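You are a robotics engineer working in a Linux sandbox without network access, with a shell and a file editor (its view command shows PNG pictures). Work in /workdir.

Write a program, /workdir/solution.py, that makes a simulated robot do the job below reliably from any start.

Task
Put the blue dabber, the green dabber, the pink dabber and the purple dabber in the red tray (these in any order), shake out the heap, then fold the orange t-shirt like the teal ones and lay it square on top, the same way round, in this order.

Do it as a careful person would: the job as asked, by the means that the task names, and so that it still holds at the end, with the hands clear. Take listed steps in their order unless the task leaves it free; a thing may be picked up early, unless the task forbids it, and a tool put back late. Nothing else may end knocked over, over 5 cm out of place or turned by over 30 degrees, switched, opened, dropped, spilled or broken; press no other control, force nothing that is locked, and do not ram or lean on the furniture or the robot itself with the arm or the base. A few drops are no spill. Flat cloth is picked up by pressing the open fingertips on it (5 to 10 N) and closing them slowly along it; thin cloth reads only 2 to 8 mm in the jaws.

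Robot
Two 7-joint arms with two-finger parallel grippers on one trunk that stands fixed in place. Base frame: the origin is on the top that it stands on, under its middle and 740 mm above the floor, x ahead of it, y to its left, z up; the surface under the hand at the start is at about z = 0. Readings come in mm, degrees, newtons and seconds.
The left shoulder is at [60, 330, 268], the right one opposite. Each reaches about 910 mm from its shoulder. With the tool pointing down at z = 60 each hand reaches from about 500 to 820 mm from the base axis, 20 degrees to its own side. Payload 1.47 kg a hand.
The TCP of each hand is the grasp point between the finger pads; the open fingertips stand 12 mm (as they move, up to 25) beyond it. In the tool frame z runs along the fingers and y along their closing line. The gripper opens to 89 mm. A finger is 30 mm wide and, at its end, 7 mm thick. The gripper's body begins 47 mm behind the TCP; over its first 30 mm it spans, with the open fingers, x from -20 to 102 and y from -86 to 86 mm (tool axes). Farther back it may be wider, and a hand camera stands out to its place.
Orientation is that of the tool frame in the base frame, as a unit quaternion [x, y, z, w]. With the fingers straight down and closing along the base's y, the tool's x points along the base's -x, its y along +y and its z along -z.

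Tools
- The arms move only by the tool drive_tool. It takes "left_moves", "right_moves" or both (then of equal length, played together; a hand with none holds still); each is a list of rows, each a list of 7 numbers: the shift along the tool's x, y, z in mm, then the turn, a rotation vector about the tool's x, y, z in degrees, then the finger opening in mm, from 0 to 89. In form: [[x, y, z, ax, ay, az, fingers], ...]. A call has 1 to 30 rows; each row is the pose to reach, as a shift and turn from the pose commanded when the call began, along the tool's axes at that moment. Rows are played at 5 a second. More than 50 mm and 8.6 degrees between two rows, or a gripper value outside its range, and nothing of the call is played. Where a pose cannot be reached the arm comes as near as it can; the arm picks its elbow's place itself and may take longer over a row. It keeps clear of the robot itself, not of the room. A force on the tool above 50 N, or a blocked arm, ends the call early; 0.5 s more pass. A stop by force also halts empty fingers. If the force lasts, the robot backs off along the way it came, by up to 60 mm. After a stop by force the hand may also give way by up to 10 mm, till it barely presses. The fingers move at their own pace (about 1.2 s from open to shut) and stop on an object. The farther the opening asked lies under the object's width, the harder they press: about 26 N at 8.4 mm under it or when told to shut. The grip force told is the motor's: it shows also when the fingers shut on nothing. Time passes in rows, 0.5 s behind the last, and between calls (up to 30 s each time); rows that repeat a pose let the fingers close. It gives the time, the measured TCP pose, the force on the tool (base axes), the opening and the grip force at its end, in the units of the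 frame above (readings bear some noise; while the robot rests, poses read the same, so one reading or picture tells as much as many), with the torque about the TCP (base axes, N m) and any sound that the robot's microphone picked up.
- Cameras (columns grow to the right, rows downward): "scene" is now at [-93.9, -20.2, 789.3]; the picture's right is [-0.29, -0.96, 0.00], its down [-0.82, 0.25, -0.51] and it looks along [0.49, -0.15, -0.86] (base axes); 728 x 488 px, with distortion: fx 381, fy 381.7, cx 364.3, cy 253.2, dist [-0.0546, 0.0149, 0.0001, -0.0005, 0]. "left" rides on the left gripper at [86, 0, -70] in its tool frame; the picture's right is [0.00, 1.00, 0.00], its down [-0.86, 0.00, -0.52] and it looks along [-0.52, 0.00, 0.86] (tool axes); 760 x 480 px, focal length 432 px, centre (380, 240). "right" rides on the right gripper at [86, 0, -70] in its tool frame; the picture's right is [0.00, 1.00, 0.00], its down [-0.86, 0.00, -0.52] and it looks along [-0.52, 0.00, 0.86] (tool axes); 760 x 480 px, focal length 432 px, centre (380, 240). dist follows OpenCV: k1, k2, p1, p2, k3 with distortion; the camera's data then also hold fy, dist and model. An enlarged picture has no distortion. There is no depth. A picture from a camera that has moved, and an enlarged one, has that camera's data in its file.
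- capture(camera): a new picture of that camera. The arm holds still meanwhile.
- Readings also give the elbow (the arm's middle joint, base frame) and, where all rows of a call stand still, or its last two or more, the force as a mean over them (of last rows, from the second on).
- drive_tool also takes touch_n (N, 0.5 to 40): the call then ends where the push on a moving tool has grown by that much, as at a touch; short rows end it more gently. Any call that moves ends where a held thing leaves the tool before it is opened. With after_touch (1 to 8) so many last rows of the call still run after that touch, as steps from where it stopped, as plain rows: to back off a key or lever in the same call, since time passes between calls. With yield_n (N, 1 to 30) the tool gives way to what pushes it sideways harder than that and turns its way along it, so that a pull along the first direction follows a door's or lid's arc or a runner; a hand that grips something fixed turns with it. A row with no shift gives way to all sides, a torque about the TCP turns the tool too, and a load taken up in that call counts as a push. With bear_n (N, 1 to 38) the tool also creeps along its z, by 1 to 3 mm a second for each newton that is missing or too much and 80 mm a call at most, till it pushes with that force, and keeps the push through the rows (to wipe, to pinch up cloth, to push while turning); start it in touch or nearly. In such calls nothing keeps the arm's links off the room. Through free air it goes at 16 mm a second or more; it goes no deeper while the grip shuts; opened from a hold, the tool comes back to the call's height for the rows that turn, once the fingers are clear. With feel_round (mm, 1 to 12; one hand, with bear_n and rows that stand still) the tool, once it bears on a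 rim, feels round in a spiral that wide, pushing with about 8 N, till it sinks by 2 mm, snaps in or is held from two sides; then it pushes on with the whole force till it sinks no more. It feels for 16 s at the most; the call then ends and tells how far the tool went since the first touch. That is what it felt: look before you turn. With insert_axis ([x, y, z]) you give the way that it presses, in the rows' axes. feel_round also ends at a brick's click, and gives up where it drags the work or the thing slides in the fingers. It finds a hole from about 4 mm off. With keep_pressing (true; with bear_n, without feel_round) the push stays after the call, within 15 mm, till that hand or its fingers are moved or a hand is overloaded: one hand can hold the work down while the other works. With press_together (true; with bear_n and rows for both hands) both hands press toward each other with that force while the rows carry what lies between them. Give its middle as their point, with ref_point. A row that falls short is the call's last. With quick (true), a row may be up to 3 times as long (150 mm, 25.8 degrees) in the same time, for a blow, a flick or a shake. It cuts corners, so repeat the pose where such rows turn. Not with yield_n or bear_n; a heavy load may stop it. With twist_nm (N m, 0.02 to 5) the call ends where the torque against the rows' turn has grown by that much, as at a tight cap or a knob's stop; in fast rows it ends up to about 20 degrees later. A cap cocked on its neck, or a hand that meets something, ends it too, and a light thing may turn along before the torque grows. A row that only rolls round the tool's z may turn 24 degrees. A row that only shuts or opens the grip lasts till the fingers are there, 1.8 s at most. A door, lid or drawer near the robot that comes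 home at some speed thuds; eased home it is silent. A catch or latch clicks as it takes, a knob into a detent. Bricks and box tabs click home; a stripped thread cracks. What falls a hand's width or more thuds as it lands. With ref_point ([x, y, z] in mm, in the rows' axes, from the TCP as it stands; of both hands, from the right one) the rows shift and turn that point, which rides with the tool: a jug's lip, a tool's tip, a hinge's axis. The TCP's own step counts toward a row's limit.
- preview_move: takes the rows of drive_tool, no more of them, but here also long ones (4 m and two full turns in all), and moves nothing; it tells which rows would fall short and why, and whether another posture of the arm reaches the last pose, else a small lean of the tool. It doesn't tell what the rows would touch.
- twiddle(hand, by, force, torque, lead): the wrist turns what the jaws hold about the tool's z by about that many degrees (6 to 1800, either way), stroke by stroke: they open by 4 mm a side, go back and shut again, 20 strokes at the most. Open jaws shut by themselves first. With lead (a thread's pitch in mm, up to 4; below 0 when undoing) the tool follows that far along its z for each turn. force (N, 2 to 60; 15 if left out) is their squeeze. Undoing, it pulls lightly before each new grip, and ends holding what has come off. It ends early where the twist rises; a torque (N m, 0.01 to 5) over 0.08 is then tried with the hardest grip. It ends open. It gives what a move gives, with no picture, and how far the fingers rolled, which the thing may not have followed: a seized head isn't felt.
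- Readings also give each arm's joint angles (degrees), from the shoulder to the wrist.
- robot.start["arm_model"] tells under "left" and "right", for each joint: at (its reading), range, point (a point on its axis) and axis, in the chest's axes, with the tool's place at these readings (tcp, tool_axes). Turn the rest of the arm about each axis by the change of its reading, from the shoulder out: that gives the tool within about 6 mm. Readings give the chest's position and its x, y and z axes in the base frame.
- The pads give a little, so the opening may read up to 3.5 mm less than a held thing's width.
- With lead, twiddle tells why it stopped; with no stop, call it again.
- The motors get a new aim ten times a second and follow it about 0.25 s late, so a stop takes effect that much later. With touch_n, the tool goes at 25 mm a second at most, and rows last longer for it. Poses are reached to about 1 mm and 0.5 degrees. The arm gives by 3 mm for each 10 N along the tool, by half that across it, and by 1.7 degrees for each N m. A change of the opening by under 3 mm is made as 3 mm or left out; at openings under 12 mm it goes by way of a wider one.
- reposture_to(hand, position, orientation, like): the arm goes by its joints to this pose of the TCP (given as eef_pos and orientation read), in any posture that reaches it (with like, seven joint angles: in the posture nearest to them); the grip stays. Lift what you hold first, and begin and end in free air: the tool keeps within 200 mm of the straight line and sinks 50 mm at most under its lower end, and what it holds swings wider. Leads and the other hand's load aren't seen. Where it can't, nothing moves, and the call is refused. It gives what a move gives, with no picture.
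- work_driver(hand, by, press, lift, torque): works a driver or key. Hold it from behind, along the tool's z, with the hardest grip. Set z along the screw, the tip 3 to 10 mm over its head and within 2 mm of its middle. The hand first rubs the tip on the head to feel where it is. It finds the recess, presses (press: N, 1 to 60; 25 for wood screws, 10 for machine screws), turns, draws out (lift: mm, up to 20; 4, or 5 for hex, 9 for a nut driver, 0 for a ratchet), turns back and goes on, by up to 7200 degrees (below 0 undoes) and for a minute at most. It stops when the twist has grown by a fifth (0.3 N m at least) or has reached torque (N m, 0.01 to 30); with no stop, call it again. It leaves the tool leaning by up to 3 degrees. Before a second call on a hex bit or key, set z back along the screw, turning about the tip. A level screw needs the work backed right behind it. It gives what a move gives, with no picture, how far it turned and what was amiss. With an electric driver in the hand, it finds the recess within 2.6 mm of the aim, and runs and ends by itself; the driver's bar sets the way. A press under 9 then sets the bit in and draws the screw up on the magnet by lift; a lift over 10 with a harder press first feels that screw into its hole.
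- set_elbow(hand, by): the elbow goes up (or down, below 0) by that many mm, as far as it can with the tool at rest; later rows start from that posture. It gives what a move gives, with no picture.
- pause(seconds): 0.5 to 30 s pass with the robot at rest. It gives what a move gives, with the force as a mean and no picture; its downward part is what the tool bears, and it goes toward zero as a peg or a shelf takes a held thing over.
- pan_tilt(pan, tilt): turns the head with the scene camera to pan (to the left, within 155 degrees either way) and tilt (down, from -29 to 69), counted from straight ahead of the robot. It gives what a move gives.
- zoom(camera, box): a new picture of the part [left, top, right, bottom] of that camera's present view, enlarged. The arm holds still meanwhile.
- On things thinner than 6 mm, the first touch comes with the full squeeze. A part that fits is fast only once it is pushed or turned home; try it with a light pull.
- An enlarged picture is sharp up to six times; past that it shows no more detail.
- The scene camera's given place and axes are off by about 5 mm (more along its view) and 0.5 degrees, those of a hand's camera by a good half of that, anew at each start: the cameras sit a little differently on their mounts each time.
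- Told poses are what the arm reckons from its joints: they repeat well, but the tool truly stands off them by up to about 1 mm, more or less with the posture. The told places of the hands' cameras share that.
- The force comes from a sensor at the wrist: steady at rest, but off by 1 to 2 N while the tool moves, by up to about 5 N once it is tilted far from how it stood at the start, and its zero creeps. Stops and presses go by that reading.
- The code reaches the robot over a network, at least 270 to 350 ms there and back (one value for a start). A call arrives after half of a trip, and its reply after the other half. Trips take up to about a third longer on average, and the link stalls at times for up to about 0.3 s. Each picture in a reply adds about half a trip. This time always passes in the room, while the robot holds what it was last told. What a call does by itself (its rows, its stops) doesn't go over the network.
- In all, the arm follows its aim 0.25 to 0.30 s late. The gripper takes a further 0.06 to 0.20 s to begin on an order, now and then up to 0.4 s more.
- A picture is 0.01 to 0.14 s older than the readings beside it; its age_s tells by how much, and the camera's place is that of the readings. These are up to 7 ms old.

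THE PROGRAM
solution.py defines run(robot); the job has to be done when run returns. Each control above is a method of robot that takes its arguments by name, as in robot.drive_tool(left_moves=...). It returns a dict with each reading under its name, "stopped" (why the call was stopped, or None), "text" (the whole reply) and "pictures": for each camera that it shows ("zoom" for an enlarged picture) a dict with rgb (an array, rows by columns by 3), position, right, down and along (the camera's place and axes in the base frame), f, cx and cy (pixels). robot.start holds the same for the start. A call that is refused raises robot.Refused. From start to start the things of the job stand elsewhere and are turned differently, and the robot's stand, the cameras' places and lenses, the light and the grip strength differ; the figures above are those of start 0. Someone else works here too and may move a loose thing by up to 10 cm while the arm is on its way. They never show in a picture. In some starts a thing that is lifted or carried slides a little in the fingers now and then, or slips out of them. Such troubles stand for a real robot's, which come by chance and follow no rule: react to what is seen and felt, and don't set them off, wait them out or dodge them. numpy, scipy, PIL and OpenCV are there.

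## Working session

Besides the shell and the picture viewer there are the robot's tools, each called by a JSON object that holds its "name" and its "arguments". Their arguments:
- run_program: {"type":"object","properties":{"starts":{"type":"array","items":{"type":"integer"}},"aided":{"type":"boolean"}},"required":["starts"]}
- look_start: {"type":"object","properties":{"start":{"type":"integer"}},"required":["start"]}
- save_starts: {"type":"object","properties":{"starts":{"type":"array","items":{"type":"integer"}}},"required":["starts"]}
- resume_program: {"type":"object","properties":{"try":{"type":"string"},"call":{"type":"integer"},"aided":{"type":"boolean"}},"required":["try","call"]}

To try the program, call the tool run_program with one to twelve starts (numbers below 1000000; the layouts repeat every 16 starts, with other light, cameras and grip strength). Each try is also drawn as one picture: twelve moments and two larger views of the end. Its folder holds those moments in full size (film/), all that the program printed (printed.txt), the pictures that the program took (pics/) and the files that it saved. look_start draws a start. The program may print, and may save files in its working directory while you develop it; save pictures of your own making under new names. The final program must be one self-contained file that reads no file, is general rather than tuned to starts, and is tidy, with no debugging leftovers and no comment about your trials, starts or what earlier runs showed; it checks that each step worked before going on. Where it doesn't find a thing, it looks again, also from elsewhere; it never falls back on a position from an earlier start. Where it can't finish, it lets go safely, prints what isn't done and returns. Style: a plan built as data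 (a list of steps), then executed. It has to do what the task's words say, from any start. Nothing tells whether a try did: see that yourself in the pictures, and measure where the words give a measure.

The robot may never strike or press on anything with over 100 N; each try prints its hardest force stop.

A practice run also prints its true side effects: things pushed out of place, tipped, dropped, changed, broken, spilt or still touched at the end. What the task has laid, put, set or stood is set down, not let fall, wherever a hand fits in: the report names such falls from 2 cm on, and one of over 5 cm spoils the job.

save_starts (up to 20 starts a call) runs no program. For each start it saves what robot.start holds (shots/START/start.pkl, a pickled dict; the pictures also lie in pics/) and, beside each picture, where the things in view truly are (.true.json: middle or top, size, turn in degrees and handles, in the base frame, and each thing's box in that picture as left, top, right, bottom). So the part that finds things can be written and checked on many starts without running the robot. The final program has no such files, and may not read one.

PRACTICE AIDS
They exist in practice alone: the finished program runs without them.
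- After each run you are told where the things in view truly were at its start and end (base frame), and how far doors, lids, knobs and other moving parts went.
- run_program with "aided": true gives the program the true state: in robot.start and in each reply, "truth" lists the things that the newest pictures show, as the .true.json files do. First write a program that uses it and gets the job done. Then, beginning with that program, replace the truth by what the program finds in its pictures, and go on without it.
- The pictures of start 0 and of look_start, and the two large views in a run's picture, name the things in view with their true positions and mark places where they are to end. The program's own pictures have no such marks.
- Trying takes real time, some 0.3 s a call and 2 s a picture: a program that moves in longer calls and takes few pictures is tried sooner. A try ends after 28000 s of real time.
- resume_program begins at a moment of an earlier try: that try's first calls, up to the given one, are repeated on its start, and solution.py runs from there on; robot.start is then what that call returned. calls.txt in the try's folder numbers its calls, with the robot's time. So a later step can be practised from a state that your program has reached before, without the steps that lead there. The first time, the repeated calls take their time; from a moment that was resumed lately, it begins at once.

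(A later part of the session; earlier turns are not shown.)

{"name": "run_program", "arguments": {"starts": [570002,580008,590011,610015,620001,630003,640014,650012,660005,670000]}}

```text
start 570002: the program ran to its end; ended at 409 s after 213 calls; force stops 0; side effects: none; picture: runs/051_start570002/film.png
truly, at the start (base frame, mm): dabber middle [411.0, -395.0, 31.0], turned 112.0 degrees; red tray top [241.0, -291.0, 4.0], turned 114.0 degrees; dabber middle [441.0, -470.0, 31.0], turned 112.0 degrees; dabber middle [478.0, -369.0, 31.0], turned 112.0 degrees; dabber middle [507.0, -443.0, 31.0], turned 112.0 degrees; orange t-shirt middle [305.0, 13.0, 33.0], its own corners (two of the hem, then the upper outer ends) [[231.0, 15.0, 2.0], [295.0, 20.0, 2.0], [346.0, -84.0, 1.0], [248.0, 91.0, 1.0]], the middle of its top edge [394.0, -4.0, 2.0], 20% lying open; white palette middle [459.0, -419.0, 5.0], turned -68.0 degrees; red tray middle [241.0, -291.0, 15.0], turned 114.0 degrees; grey shirt tray middle [136.0, -561.0, 43.0], turned 89.0 degrees
truly, at the end (base frame, mm): dabber middle [199.0, -272.0, 31.0], turned 146.0 degrees; red tray top [241.0, -291.0, 4.0], turned 114.0 degrees; dabber middle [227.0, -338.0, 31.0], turned 130.0 degrees; dabber middle [254.0, -248.0, 31.0], turned 141.0 degrees; dabber middle [281.0, -314.0, 31.0], turned 131.0 degrees; orange t-shirt middle [387.0, 354.0, 54.0], its own corners (two of the hem, then the upper outer ends) [[287.0, 366.0, 48.0], [331.0, 429.0, 51.0], [347.0, 356.0, 55.0], [376.0, 404.0, 52.0]], the middle of its top edge [280.0, 401.0, 43.0], 27% lying open; folded teal t-shirt middle [381.0, 364.0, 31.0], turned 62.0 degrees; folded teal t-shirt middle [372.0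, 360.0, 10.0], turned 60.0 degrees; white palette middle [459.0, -419.0, 5.0], turned -68.0 degrees; red tray middle [241.0, -291.0, 15.0], turned 114.0 degrees; grey shirt tray middle [136.0, -561.0, 43.0], turned 89.0 degrees
Done.

start 580008: the program ran to its end; ended at 942 s after 482 calls; force stops 0; side effects: none; picture: runs/051_start580008/film.png
truly, at the start (base frame, mm): dabber middle [543.0, -341.0, 31.0], turned -80.0 degrees; red tray top [240.0, -292.0, 4.0], turned 118.0 degrees; dabber middle [529.0, -263.0, 31.0], turned -80.0 degrees; dabber middle [472.0, -354.0, 31.0], turned -80.0 degrees; dabber middle [458.0, -275.0, 31.0], turned -80.0 degrees; orange t-shirt middle [345.0, -3.0, 33.0], its own corners (two of the hem, then the upper outer ends) [[419.0, -5.0, 2.0], [355.0, -10.0, 2.0], [304.0, 94.0, 1.0], [402.0, -81.0, 1.0]], the middle of its top edge [256.0, 14.0, 2.0], 20% lying open; grey shirt tray middle [159.0, -560.0, 43.0], turned 92.0 degrees; white palette middle [500.0, -308.0, 5.0], turned 100.0 degrees; red tray middle [240.0, -292.0, 15.0], turned 118.0 degrees
truly, at the end (base frame, mm): dabber middle [195.0, -267.0, 31.0], turned -55.0 degrees; red tray top [240.0, -292.0, 4.0], turned 118.0 degrees; dabber middle [231.0, -335.0, 31.0], turned -90.0 degrees; dabber middle [250.0, -244.0, 31.0], turned -52.0 degrees; dabber middle [284.0, -307.0, 31.0], turned -82.0 degrees; orange t-shirt middle [453.0, 325.0, 53.0], its own corners (two of the hem, then the upper outer ends) [[336.0, 304.0, 47.0], [371.0, 368.0, 58.0], [379.0, 321.0, 47.0], [432.0, 375.0, 53.0]], the middle of its top edge [338.0, 338.0, 45.0], 28% lying open; folded teal t-shirt middle [436.0, 324.0, 31.0], turned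 74.0 degrees; folded teal t-shirt middle [426.0, 323.0, 10.0], turned 72.0 degrees; white palette middle [500.0, -308.0, 5.0], turned 100.0 degrees; red tray middle [240.0, -292.0, 15.0], turned 118.0 degrees; grey shirt tray middle [159.0, -560.0, 43.0], turned 92.0 degrees
see that it lies square on the pile: the collar does not show in the middle
shake out the heap and lay the shirt flat: the fingers do not hold the cloth
while letting go: stopped (right hand): the held thing left the tool; the commanded pose is now the measured one
Done.

start 590011: the program ran to its end; ended at 400 s after 207 calls; force stops 0; side effects: none; picture: runs/051_start590011/film.png
truly, at the start (base frame, mm): dabber middle [501.0, -314.0, 31.0], turned 85.0 degrees; red tray top [321.0, -301.0, 4.0], turned 94.0 degrees; dabber middle [494.0, -394.0, 31.0], turned 85.0 degrees; dabber middle [572.0, -320.0, 31.0], turned 85.0 degrees; dabber middle [565.0, -400.0, 31.0], turned 85.0 degrees; orange t-shirt middle [395.0, -3.0, 33.0], its own corners (two of the hem, then the upper outer ends) [[469.0, -5.0, 2.0], [405.0, -10.0, 2.0], [354.0, 94.0, 1.0], [452.0, -81.0, 1.0]], the middle of its top edge [306.0, 14.0, 2.0], 20% lying open; grey shirt tray middle [222.0, -553.0, 43.0], turned 90.0 degrees; white palette middle [533.0, -357.0, 5.0], turned -95.0 degrees; red tray middle [321.0, -301.0, 15.0], turned 94.0 degrees
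truly, at the end (base frame, mm): dabber middle [291.0, -340.0, 31.0], turned 81.0 degrees; red tray top [321.0, -301.0, 4.0], turned 94.0 degrees; dabber middle [287.0, -267.0, 31.0], turned 109.0 degrees; dabber middle [350.0, -336.0, 31.0], turned 83.0 degrees; dabber middle [346.0, -264.0, 31.0], turned 106.0 degrees; orange t-shirt middle [495.0, 367.0, 53.0], its own corners (two of the hem, then the upper outer ends) [[378.0, 334.0, 51.0], [399.0, 433.0, 46.0], [469.0, 331.0, 54.0], [481.0, 395.0, 57.0]], the middle of its top edge [384.0, 390.0, 43.0], 28% lying open; folded teal t-shirt middle [490.0, 364.0, 31.0], turned 84.0 degrees; folded teal t-shirt middle [480.0, 367.0, 10.0], turned 81.0 degrees; white palette middle [533.0, -357.0, 5.0], turned -95.0 degrees; red tray middle [321.0, -301.0, 15.0], turned 94.0 degrees; grey shirt tray middle [222.0, -553.0, 43.0], turned 90.0 degrees
Done.

start 610015: the program ran to its end; ended at 1000 s after 527 calls; force stops 0; side effects: none; picture: runs/051_start610015/film.png
truly, at the start (base frame, mm): dabber middle [592.0, -397.0, 31.0], turned -91.0 degrees; red tray top [329.0, -325.0, 4.0], turned 81.0 degrees; dabber middle [594.0, -317.0, 31.0], turned -91.0 degrees; dabber middle [520.0, -396.0, 31.0], turned -91.0 degrees; dabber middle [522.0, -316.0, 31.0], turned -91.0 degrees; orange t-shirt middle [405.0, -37.0, 33.0], its own corners (two of the hem, then the upper outer ends) [[331.0, -35.0, 2.0], [395.0, -30.0, 2.0], [446.0, -134.0, 1.0], [348.0, 41.0, 1.0]], the middle of its top edge [494.0, -54.0, 2.0], 20% lying open; white palette middle [557.0, -356.0, 5.0], turned 89.0 degrees; red tray middle [329.0, -325.0, 15.0], turned 81.0 degrees; grey shirt tray middle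 [202.0, -613.0, 43.0], turned 88.0 degrees
truly, at the end (base frame, mm): dabber middle [294.0, -354.0, 31.0], turned -90.0 degrees; red tray top [329.0, -325.0, 4.0], turned 81.0 degrees; dabber middle [306.0, -282.0, 31.0], turned -82.0 degrees; dabber middle [355.0, -361.0, 31.0], turned -90.0 degrees; dabber middle [364.0, -290.0, 31.0], turned -85.0 degrees; orange t-shirt middle [453.0, 251.0, 53.0], its own corners (two of the hem, then the upper outer ends) [[345.0, 229.0, 47.0], [358.0, 340.0, 47.0], [406.0, 308.0, 53.0], [433.0, 281.0, 53.0]], the middle of its top edge [345.0, 271.0, 43.0], 29% lying open; folded teal t-shirt middle [440.0, 258.0, 31.0], turned 75.0 degrees; red tray middle [329.0, -325.0, 15.0], turned 81.0 degrees; folded teal t-shirt middle [430.0, 258.0, 10.0], turned 72.0 degrees; white palette middle [557.0, -356.0, 5.0], turned 89.0 degrees; grey shirt tray middle [202.0, -613.0, 43.0], turned 88.0 degrees
lay it on the teal pile: the shirt is not folded neatly
Done.

start 620001: the program ran to its end; ended at 397 s after 210 calls; force stops 0; side effects: none; picture: runs/051_start620001/film.png
truly, at the start (base frame, mm): dabber middle [399.0, -312.0, 31.0], turned 99.0 degrees; red tray top [269.0, -328.0, 4.0], turned 93.0 degrees; dabber middle [412.0, -391.0, 31.0], turned 99.0 degrees; dabber middle [470.0, -301.0, 31.0], turned 99.0 degrees; dabber middle [483.0, -380.0, 31.0], turned 99.0 degrees; orange t-shirt middle [295.0, -3.0, 33.0], its own corners (two of the hem, then the upper outer ends) [[369.0, -5.0, 2.0], [305.0, -10.0, 2.0], [254.0, 94.0, 1.0], [352.0, -81.0, 1.0]], the middle of its top edge [206.0, 14.0, 2.0], 20% lying open; red tray middle [269.0, -328.0, 15.0], turned 93.0 degrees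; white palette middle [441.0, -346.0, 5.0], turned -81.0 degrees; grey shirt tray middle [95.0, -562.0, 43.0], turned 88.0 degrees
truly, at the end (base frame, mm): dabber middle [241.0, -293.0, 31.0], turned 107.0 degrees; red tray top [269.0, -328.0, 4.0], turned 93.0 degrees; dabber middle [242.0, -367.0, 31.0], turned 98.0 degrees; dabber middle [301.0, -291.0, 31.0], turned 104.0 degrees; dabber middle [304.0, -363.0, 31.0], turned 98.0 degrees; orange t-shirt middle [346.0, 335.0, 53.0], its own corners (two of the hem, then the upper outer ends) [[230.0, 311.0, 53.0], [249.0, 398.0, 48.0], [307.0, 300.0, 55.0], [311.0, 385.0, 52.0]], the middle of its top edge [235.0, 346.0, 47.0], 27% lying open; folded teal t-shirt middle [332.0, 339.0, 31.0], turned 80.0 degrees; white palette middle [441.0, -346.0, 5.0], turned -81.0 degrees; folded teal t-shirt middle [322.0, 342.0, 10.0], turned 78.0 degrees; red tray middle [269.0, -328.0, 15.0], turned 93.0 degrees
Done.

start 630003: the program ran to its end; ended at 408 s after 213 calls; force stops 0; side effects: none; picture: runs/051_start630003/film.png
truly, at the start (base frame, mm): dabber middle [572.0, -489.0, 31.0], turned -117.0 degrees; red tray top [303.0, -338.0, 4.0], turned 107.0 degrees; dabber middle [608.0, -417.0, 31.0], turned -117.0 degrees; dabber middle [508.0, -457.0, 31.0], turned -117.0 degrees; dabber middle [544.0, -385.0, 31.0], turned -117.0 degrees; orange t-shirt middle [405.0, -37.0, 33.0], its own corners (two of the hem, then the upper outer ends) [[331.0, -35.0, 2.0], [395.0, -30.0, 2.0], [446.0, -134.0, 1.0], [348.0, 41.0, 1.0]], the middle of its top edge [494.0, -54.0, 2.0], 20% lying open; white palette middle [558.0, -437.0, 5.0], turned 63.0 degrees; grey shirt tray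 middle [220.0, -600.0, 43.0], turned 88.0 degrees; red tray middle [303.0, -338.0, 15.0], turned 107.0 degrees
truly, at the end (base frame, mm): dabber middle [265.0, -307.0, 31.0], turned -96.0 degrees; red tray top [303.0, -338.0, 4.0], turned 107.0 degrees; dabber middle [285.0, -384.0, 31.0], turned -120.0 degrees; dabber middle [321.0, -291.0, 31.0], turned -93.0 degrees; dabber middle [344.0, -361.0, 31.0], turned -117.0 degrees; orange t-shirt middle [486.0, 349.0, 53.0], its own corners (two of the hem, then the upper outer ends) [[385.0, 358.0, 47.0], [408.0, 427.0, 51.0], [450.0, 344.0, 57.0], [469.0, 403.0, 50.0]], the middle of its top edge [375.0, 396.0, 43.0], 28% lying open; folded teal t-shirt middle [475.0, 351.0, 31.0], turned 69.0 degrees; folded teal t-shirt middle [466.0, 348.0, 10.0], turned 66.0 degrees; red tray middle [303.0, -338.0, 15.0], turned 107.0 degrees; white palette middle [558.0, -437.0, 5.0], turned 63.0 degrees; grey shirt tray middle [220.0, -600.0, 43.0], turned 88.0 degrees
Done.

start 640014: the program ran to its end; ended at 429 s after 227 calls; force stops 0; side effects: none; picture: runs/051_start640014/film.png
truly, at the start (base frame, mm): dabber middle [541.0, -356.0, 31.0], turned 69.0 degrees; red tray top [299.0, -248.0, 4.0], turned 88.0 degrees; dabber middle [513.0, -431.0, 31.0], turned 69.0 degrees; dabber middle [609.0, -382.0, 31.0], turned 69.0 degrees; dabber middle [581.0, -457.0, 31.0], turned 69.0 degrees; orange t-shirt middle [395.0, -3.0, 33.0], its own corners (two of the hem, then the upper outer ends) [[469.0, -5.0, 2.0], [405.0, -10.0, 2.0], [354.0, 94.0, 1.0], [452.0, -81.0, 1.0]], the middle of its top edge [306.0, 14.0, 2.0], 20% lying open; white palette middle [561.0, -407.0,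 5.0], turned -111.0 degrees; grey shirt tray middle [189.0, -550.0, 43.0], turned 90.0 degrees; red tray middle [299.0, -248.0, 15.0], turned 88.0 degrees
truly, at the end (base frame, mm): dabber middle [267.0, -277.0, 31.0], turned 86.0 degrees; red tray top [299.0, -248.0, 4.0], turned 88.0 degrees; dabber middle [269.0, -205.0, 31.0], turned 113.0 degrees; dabber middle [327.0, -280.0, 31.0], turned 86.0 degrees; dabber middle [329.0, -207.0, 31.0], turned 107.0 degrees; orange t-shirt middle [456.0, 320.0, 53.0], its own corners (two of the hem, then the upper outer ends) [[349.0, 271.0, 43.0], [364.0, 354.0, 47.0], [396.0, 306.0, 56.0], [429.0, 384.0, 52.0]], the middle of its top edge [339.0, 310.0, 43.0], 28% lying open; folded teal t-shirt middle [442.0, 321.0, 31.0], turned 91.0 degrees; folded teal t-shirt middle [432.0, 318.0, 10.0], turned 88.0 degrees; white palette middle [561.0, -407.0, 5.0], turned -111.0 degrees; red tray middle [299.0, -248.0, 15.0], turned 88.0 degrees; grey shirt tray middle [189.0, -550.0, 43.0], turned 90.0 degrees
fold the shirt in half: the fingers met something above the cloth
Done.

start 650012: the program ran to its end; ended at 413 s after 215 calls; force stops 0; side effects: none; picture: runs/051_start650012/film.png
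truly, at the start (base frame, mm): dabber middle [553.0, -432.0, 31.0], turned -82.0 degrees; red tray top [321.0, -320.0, 4.0], turned 84.0 degrees; dabber middle [542.0, -353.0, 31.0], turned -82.0 degrees; dabber middle [482.0, -442.0, 31.0], turned -82.0 degrees; dabber middle [471.0, -363.0, 31.0], turned -82.0 degrees; orange t-shirt middle [355.0, 13.0, 33.0], its own corners (two of the hem, then the upper outer ends) [[281.0, 15.0, 2.0], [345.0, 20.0, 2.0], [396.0, -84.0, 1.0], [298.0, 91.0, 1.0]], the middle of its top edge [444.0, -4.0, 2.0], 20% lying open; red tray middle [321.0, -320.0, 15.0], turned 84.0 degrees; grey shirt tray middle [137.0, -559.0, 43.0], turned 91.0 degrees; white palette middle [512.0, -398.0, 5.0], turned 98.0 degrees
truly, at the end (base frame, mm): dabber middle [285.0, -353.0, 31.0], turned -76.0 degrees; red tray top [321.0, -320.0, 4.0], turned 84.0 degrees; dabber middle [292.0, -281.0, 31.0], turned -67.0 degrees; dabber middle [342.0, -360.0, 31.0], turned -73.0 degrees; dabber middle [353.0, -289.0, 31.0], turned -70.0 degrees; orange t-shirt middle [444.0, 379.0, 54.0], its own corners (two of the hem, then the upper outer ends) [[340.0, 373.0, 44.0], [378.0, 461.0, 45.0], [400.0, 370.0, 54.0], [425.0, 434.0, 52.0]], the middle of its top edge [331.0, 412.0, 43.0], 28% lying open; folded teal t-shirt middle [433.0, 380.0, 31.0], turned 67.0 degrees; folded teal t-shirt middle [424.0, 376.0, 10.0], turned 65.0 degrees; white palette middle [512.0, -398.0, 5.0], turned 98.0 degrees; red tray middle [321.0, -320.0, 15.0], turned 84.0 degrees; grey shirt tray middle [137.0, -559.0, 43.0], turned 91.0 degrees
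Done.

start 660005: the program ran to its end; ended at 1048 s after 554 calls; force stops 0; side effects: none; picture: runs/051_start660005/film.png
truly, at the start (base frame, mm): dabber middle [403.0, -346.0, 31.0], turned 157.0 degrees; red tray top [249.0, -317.0, 4.0], turned 88.0 degrees; dabber middle [477.0, -377.0, 31.0], turned 157.0 degrees; dabber middle [431.0, -279.0, 31.0], turned 157.0 degrees; dabber middle [505.0, -311.0, 31.0], turned 157.0 degrees; orange t-shirt middle [295.0, -53.0, 33.0], its own corners (two of the hem, then the upper outer ends) [[369.0, -55.0, 2.0], [305.0, -60.0, 2.0], [254.0, 44.0, 1.0], [352.0, -131.0, 1.0]], the middle of its top edge [206.0, -36.0, 2.0], 20% lying open; white palette middle [454.0, -328.0, 5.0], turned -23.0 degrees; red tray middle [249.0, -317.0, 15.0], turned 88.0 degrees
truly, at the end (base frame, mm): dabber middle [220.0, -351.0, 31.0], turned 152.0 degrees; red tray top [249.0, -317.0, 4.0], turned 88.0 degrees; dabber middle [222.0, -278.0, 31.0], turned -179.0 degrees; dabber middle [279.0, -352.0, 31.0], turned 143.0 degrees; dabber middle [280.0, -280.0, 31.0], turned 167.0 degrees; orange t-shirt middle [361.0, 260.0, 53.0], its own corners (two of the hem, then the upper outer ends) [[252.0, 204.0, 43.0], [250.0, 285.0, 55.0], [314.0, 261.0, 50.0], [349.0, 195.0, 51.0]], the middle of its top edge [247.0, 250.0, 45.0], 27% lying open; white palette middle [454.0, -328.0, 5.0], turned -23.0 degrees; folded teal t-shirt middle [349.0, 259.0, 31.0], turned 102.0 degrees; folded teal t-shirt middle [338.0, 247.0, 10.0], turned 100.0 degrees; red tray middle [249.0, -317.0, 15.0], turned 88.0 degrees
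see that it lies square on the pile: the shirt is not folded neatly
Done.

start 670000: the program ran to its end; ended at 407 s after 213 calls; force stops 0; side effects: none; picture: runs/051_start670000/film.png
truly, at the start (base frame, mm): dabber middle [461.0, -480.0, 31.0], turned -93.0 degrees; red tray top [264.0, -322.0, 4.0], turned 93.0 degrees; dabber middle [465.0, -400.0, 31.0], turned -93.0 degrees; dabber middle [389.0, -476.0, 31.0], turned -93.0 degrees; dabber middle [393.0, -396.0, 31.0], turned -93.0 degrees; orange t-shirt middle [305.0, -37.0, 33.0], its own corners (two of the hem, then the upper outer ends) [[231.0, -35.0, 2.0], [295.0, -30.0, 2.0], [346.0, -134.0, 1.0], [248.0, 41.0, 1.0]], the middle of its top edge [394.0, -54.0, 2.0], 20% lying open; white palette middle [427.0, -438.0, 5.0], turned 87.0 degrees; red tray middle [264.0, -322.0, 15.0], turned 93.0 degrees
truly, at the end (base frame, mm): dabber middle [225.0, -285.0, 31.0], turned -58.0 degrees; red tray top [264.0, -322.0, 4.0], turned 93.0 degrees; dabber middle [232.0, -358.0, 31.0], turned -93.0 degrees; dabber middle [288.0, -283.0, 31.0], turned -57.0 degrees; dabber middle [291.0, -355.0, 31.0], turned -89.0 degrees; orange t-shirt middle [367.0, 320.0, 54.0], its own corners (two of the hem, then the upper outer ends) [[295.0, 230.0, 46.0], [252.0, 322.0, 47.0], [342.0, 287.0, 61.0], [313.0, 348.0, 51.0]], the middle of its top edge [265.0, 270.0, 43.0], 28% lying open; folded teal t-shirt middle [365.0, 316.0, 31.0], turned 118.0 degrees; white palette middle [427.0, -438.0, 5.0], turned 87.0 degrees; folded teal t-shirt middle [359.0, 311.0, 10.0], turned 116.0 degrees; red tray middle [264.0, -322.0, 15.0], turned 93.0 degrees
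Done.
```

```bash
cd /workdir; python3 dev/judge.py 051 2>&1 | tail -10; python3 dev/strict.py 051 | tail -10
python3 dev/close.py 051_start570002 051_start580008 051_start590011 051_start610015 051_start620001; cp pics/b.png /tmp/r1.png
python3 dev/close.py 051_start630003 051_start640014 051_start650012 051_start660005 051_start670000
python3 -c "
import cv2,numpy as np
a=np.vstack([cv2.imread('/tmp/r1.png'),cv2.imread('pics/b.png')]); cv2.imwrite('pics/c.png',cv2.resize(a,None,fx=0.68,fy=0.68,interpolation=cv2.INTER_AREA))"; cmp solution.py /tmp/solution_051.py && cmp solution.py runs/051_start670000/solution.py && echo same
```

```text
570002  size [223 190] turn 4.5 edges near/right/far/left [ 3 13  4 -2] out 4 collar [2, -7, -13]
580008  size [223 197] turn 3.8 edges near/right/far/left [-3  5 10  7] out 8 collar [-13, -20, -15]
590011  size [222 189] turn -2.5 edges near/right/far/left [ 1 -4  0  9] out 5 collar [7, 12, 18]
610015  size [218 199] turn 2.5 edges near/right/far/left [ 0 10 -1  4] out 9 collar [-8, -13, -13]
620001  size [216 191] turn 3.5 edges near/right/far/left [-6 12  2 -7] out 6 collar [1, -6, -12]
630003  size [219 181] turn 0.8 edges near/right/far/left [-2 -4 -1 -1] out 1 collar [3, 2, 4]
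640014  size [221 193] turn -1.0 edges near/right/far/left [-5  2  3  7] out 9 collar [-11, -9, -8]
650012  size [224 194] turn 4.5 edges near/right/far/left [-1  8  4  1] out 4 collar [-3, -12, -12]
660005  size [223 182] turn -2.8 edges near/right/far/left [ 3  1 -3  3] out 2 collar [6, 12, 12]
670000  size [221 188] turn -2.0 edges near/right/far/left [ 3 -3 -7  5] out 4 collar [1, 5, 7]
640014 flare [12  7] w 193 over 7 collar -11 -9 print -16 turn -1.0
610015 flare [12 10] w 199 over 10 collar -8 -13 print -3 turn 2.5
580008 flare [12  9] w 197 over 10 collar -13 -20 print -1 turn 3.8
650012 flare [10  5] w 194 over 8 collar -3 -12 print -14 turn 4.5
620001 flare [ 8 10] w 191 over 12 collar 1 -6 print -6 turn 3.5
670000 flare [7 7] w 188 over 5 collar 1 5 print -8 turn -2.0
570002 flare [6 6] w 190 over 13 collar 2 -7 print -7 turn 4.5
590011 flare [6 4] w 189 over 9 collar 7 12 print -5 turn -2.5
630003 flare [2 3] w 181 over -1 collar 3 2 print -9 turn 0.8
660005 flare [2 2] w 182 over 3 collar 6 12 print -5 turn -2.8
same
```

View /workdir/pics/c.png

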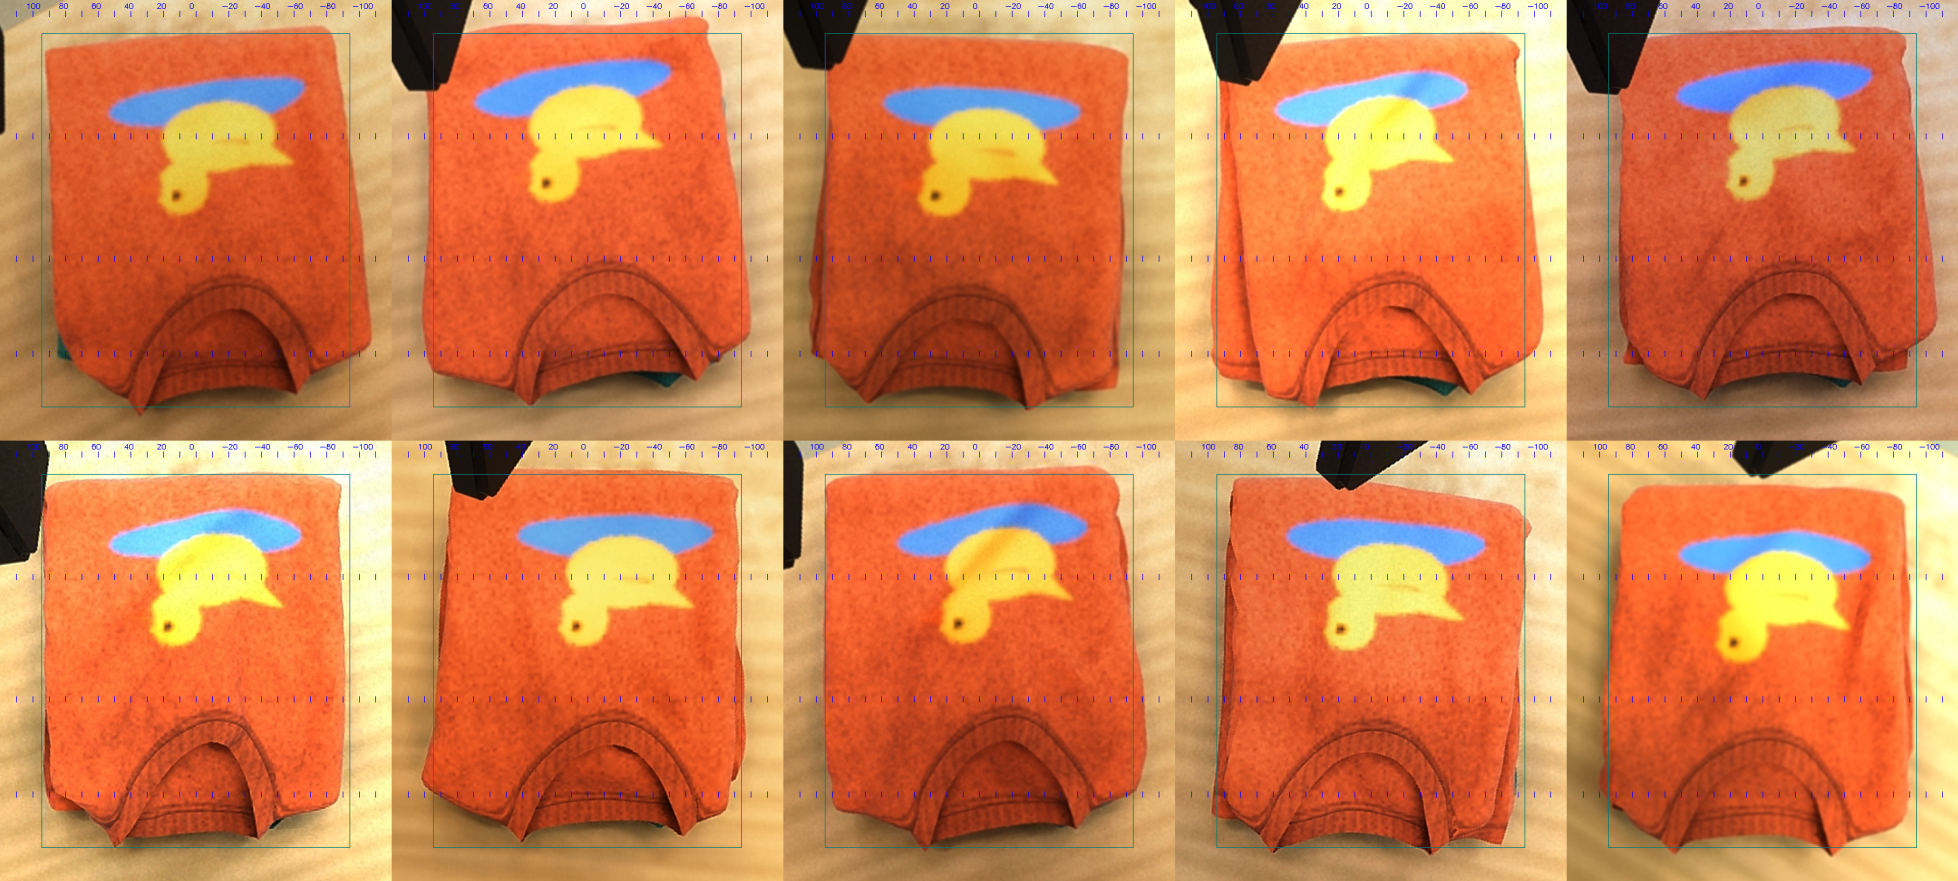

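```bash
cd /workdir && grep -nEi "note\(|draw\(|#DEV|truth|[^_]open\(|imwrite|pickle|start [0-9]|trial|earlier run" solution.py; grep -n "^import\|^from" solution.py; python3 -m py_compile solution.py && echo compiles; python3 - <<'E'
import glob, os, cv2, numpy as np
num = lambda f: int(os.path.basename(f).split('_')[0])
fs = [f for f in sorted(glob.glob('runs/051_start640014/pics/*_zoom.png'), key=num) if 195 <= num(f) <= 225][:6]
ims = []
for f in fs:
    im = cv2.resize(cv2.imread(f), (546, 366)); cv2.putText(im, str(num(f)), (4, 18), 0, 0.6, (255, 0, 0), 2); ims.append(im)
ims += [ims[0] * 0] * (-len(ims) % 3)
cv2.imwrite('pics/c.png', np.vstack([np.hstack(ims[i:i + 3]) for i in range(0, len(ims), 3)]))
E
```

```text
6:from contextlib import suppress
7:from dataclasses import dataclass, replace
8:from itertools import combinations, product
9:from typing import Callable
11:import cv2
12:import numpy as np
13:from scipy import ndimage
14:from scipy.optimize import least_squares
15:from scipy.spatial.transform import Rotation
compiles
```

View /workdir/pics/c.png

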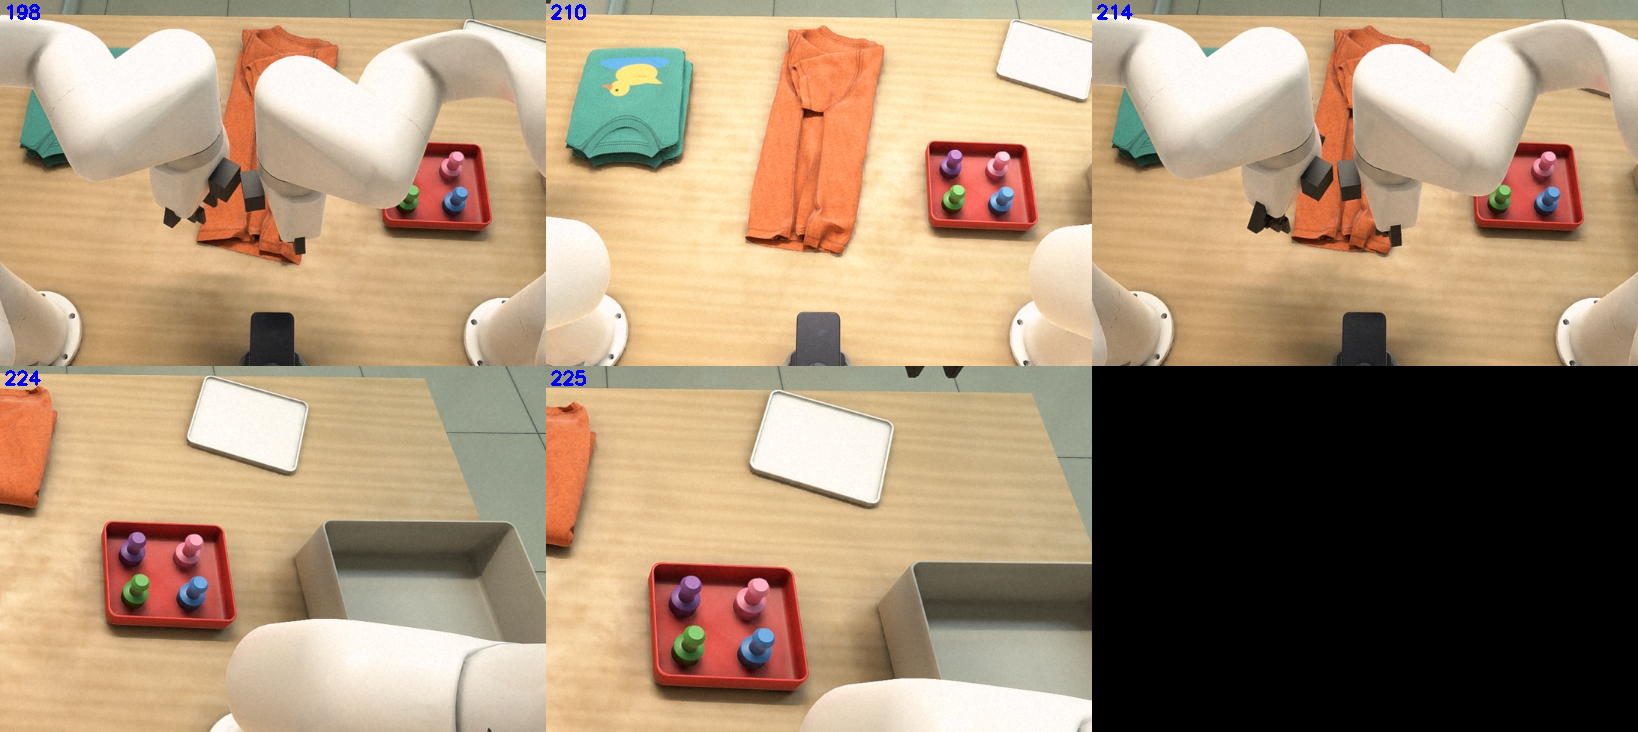

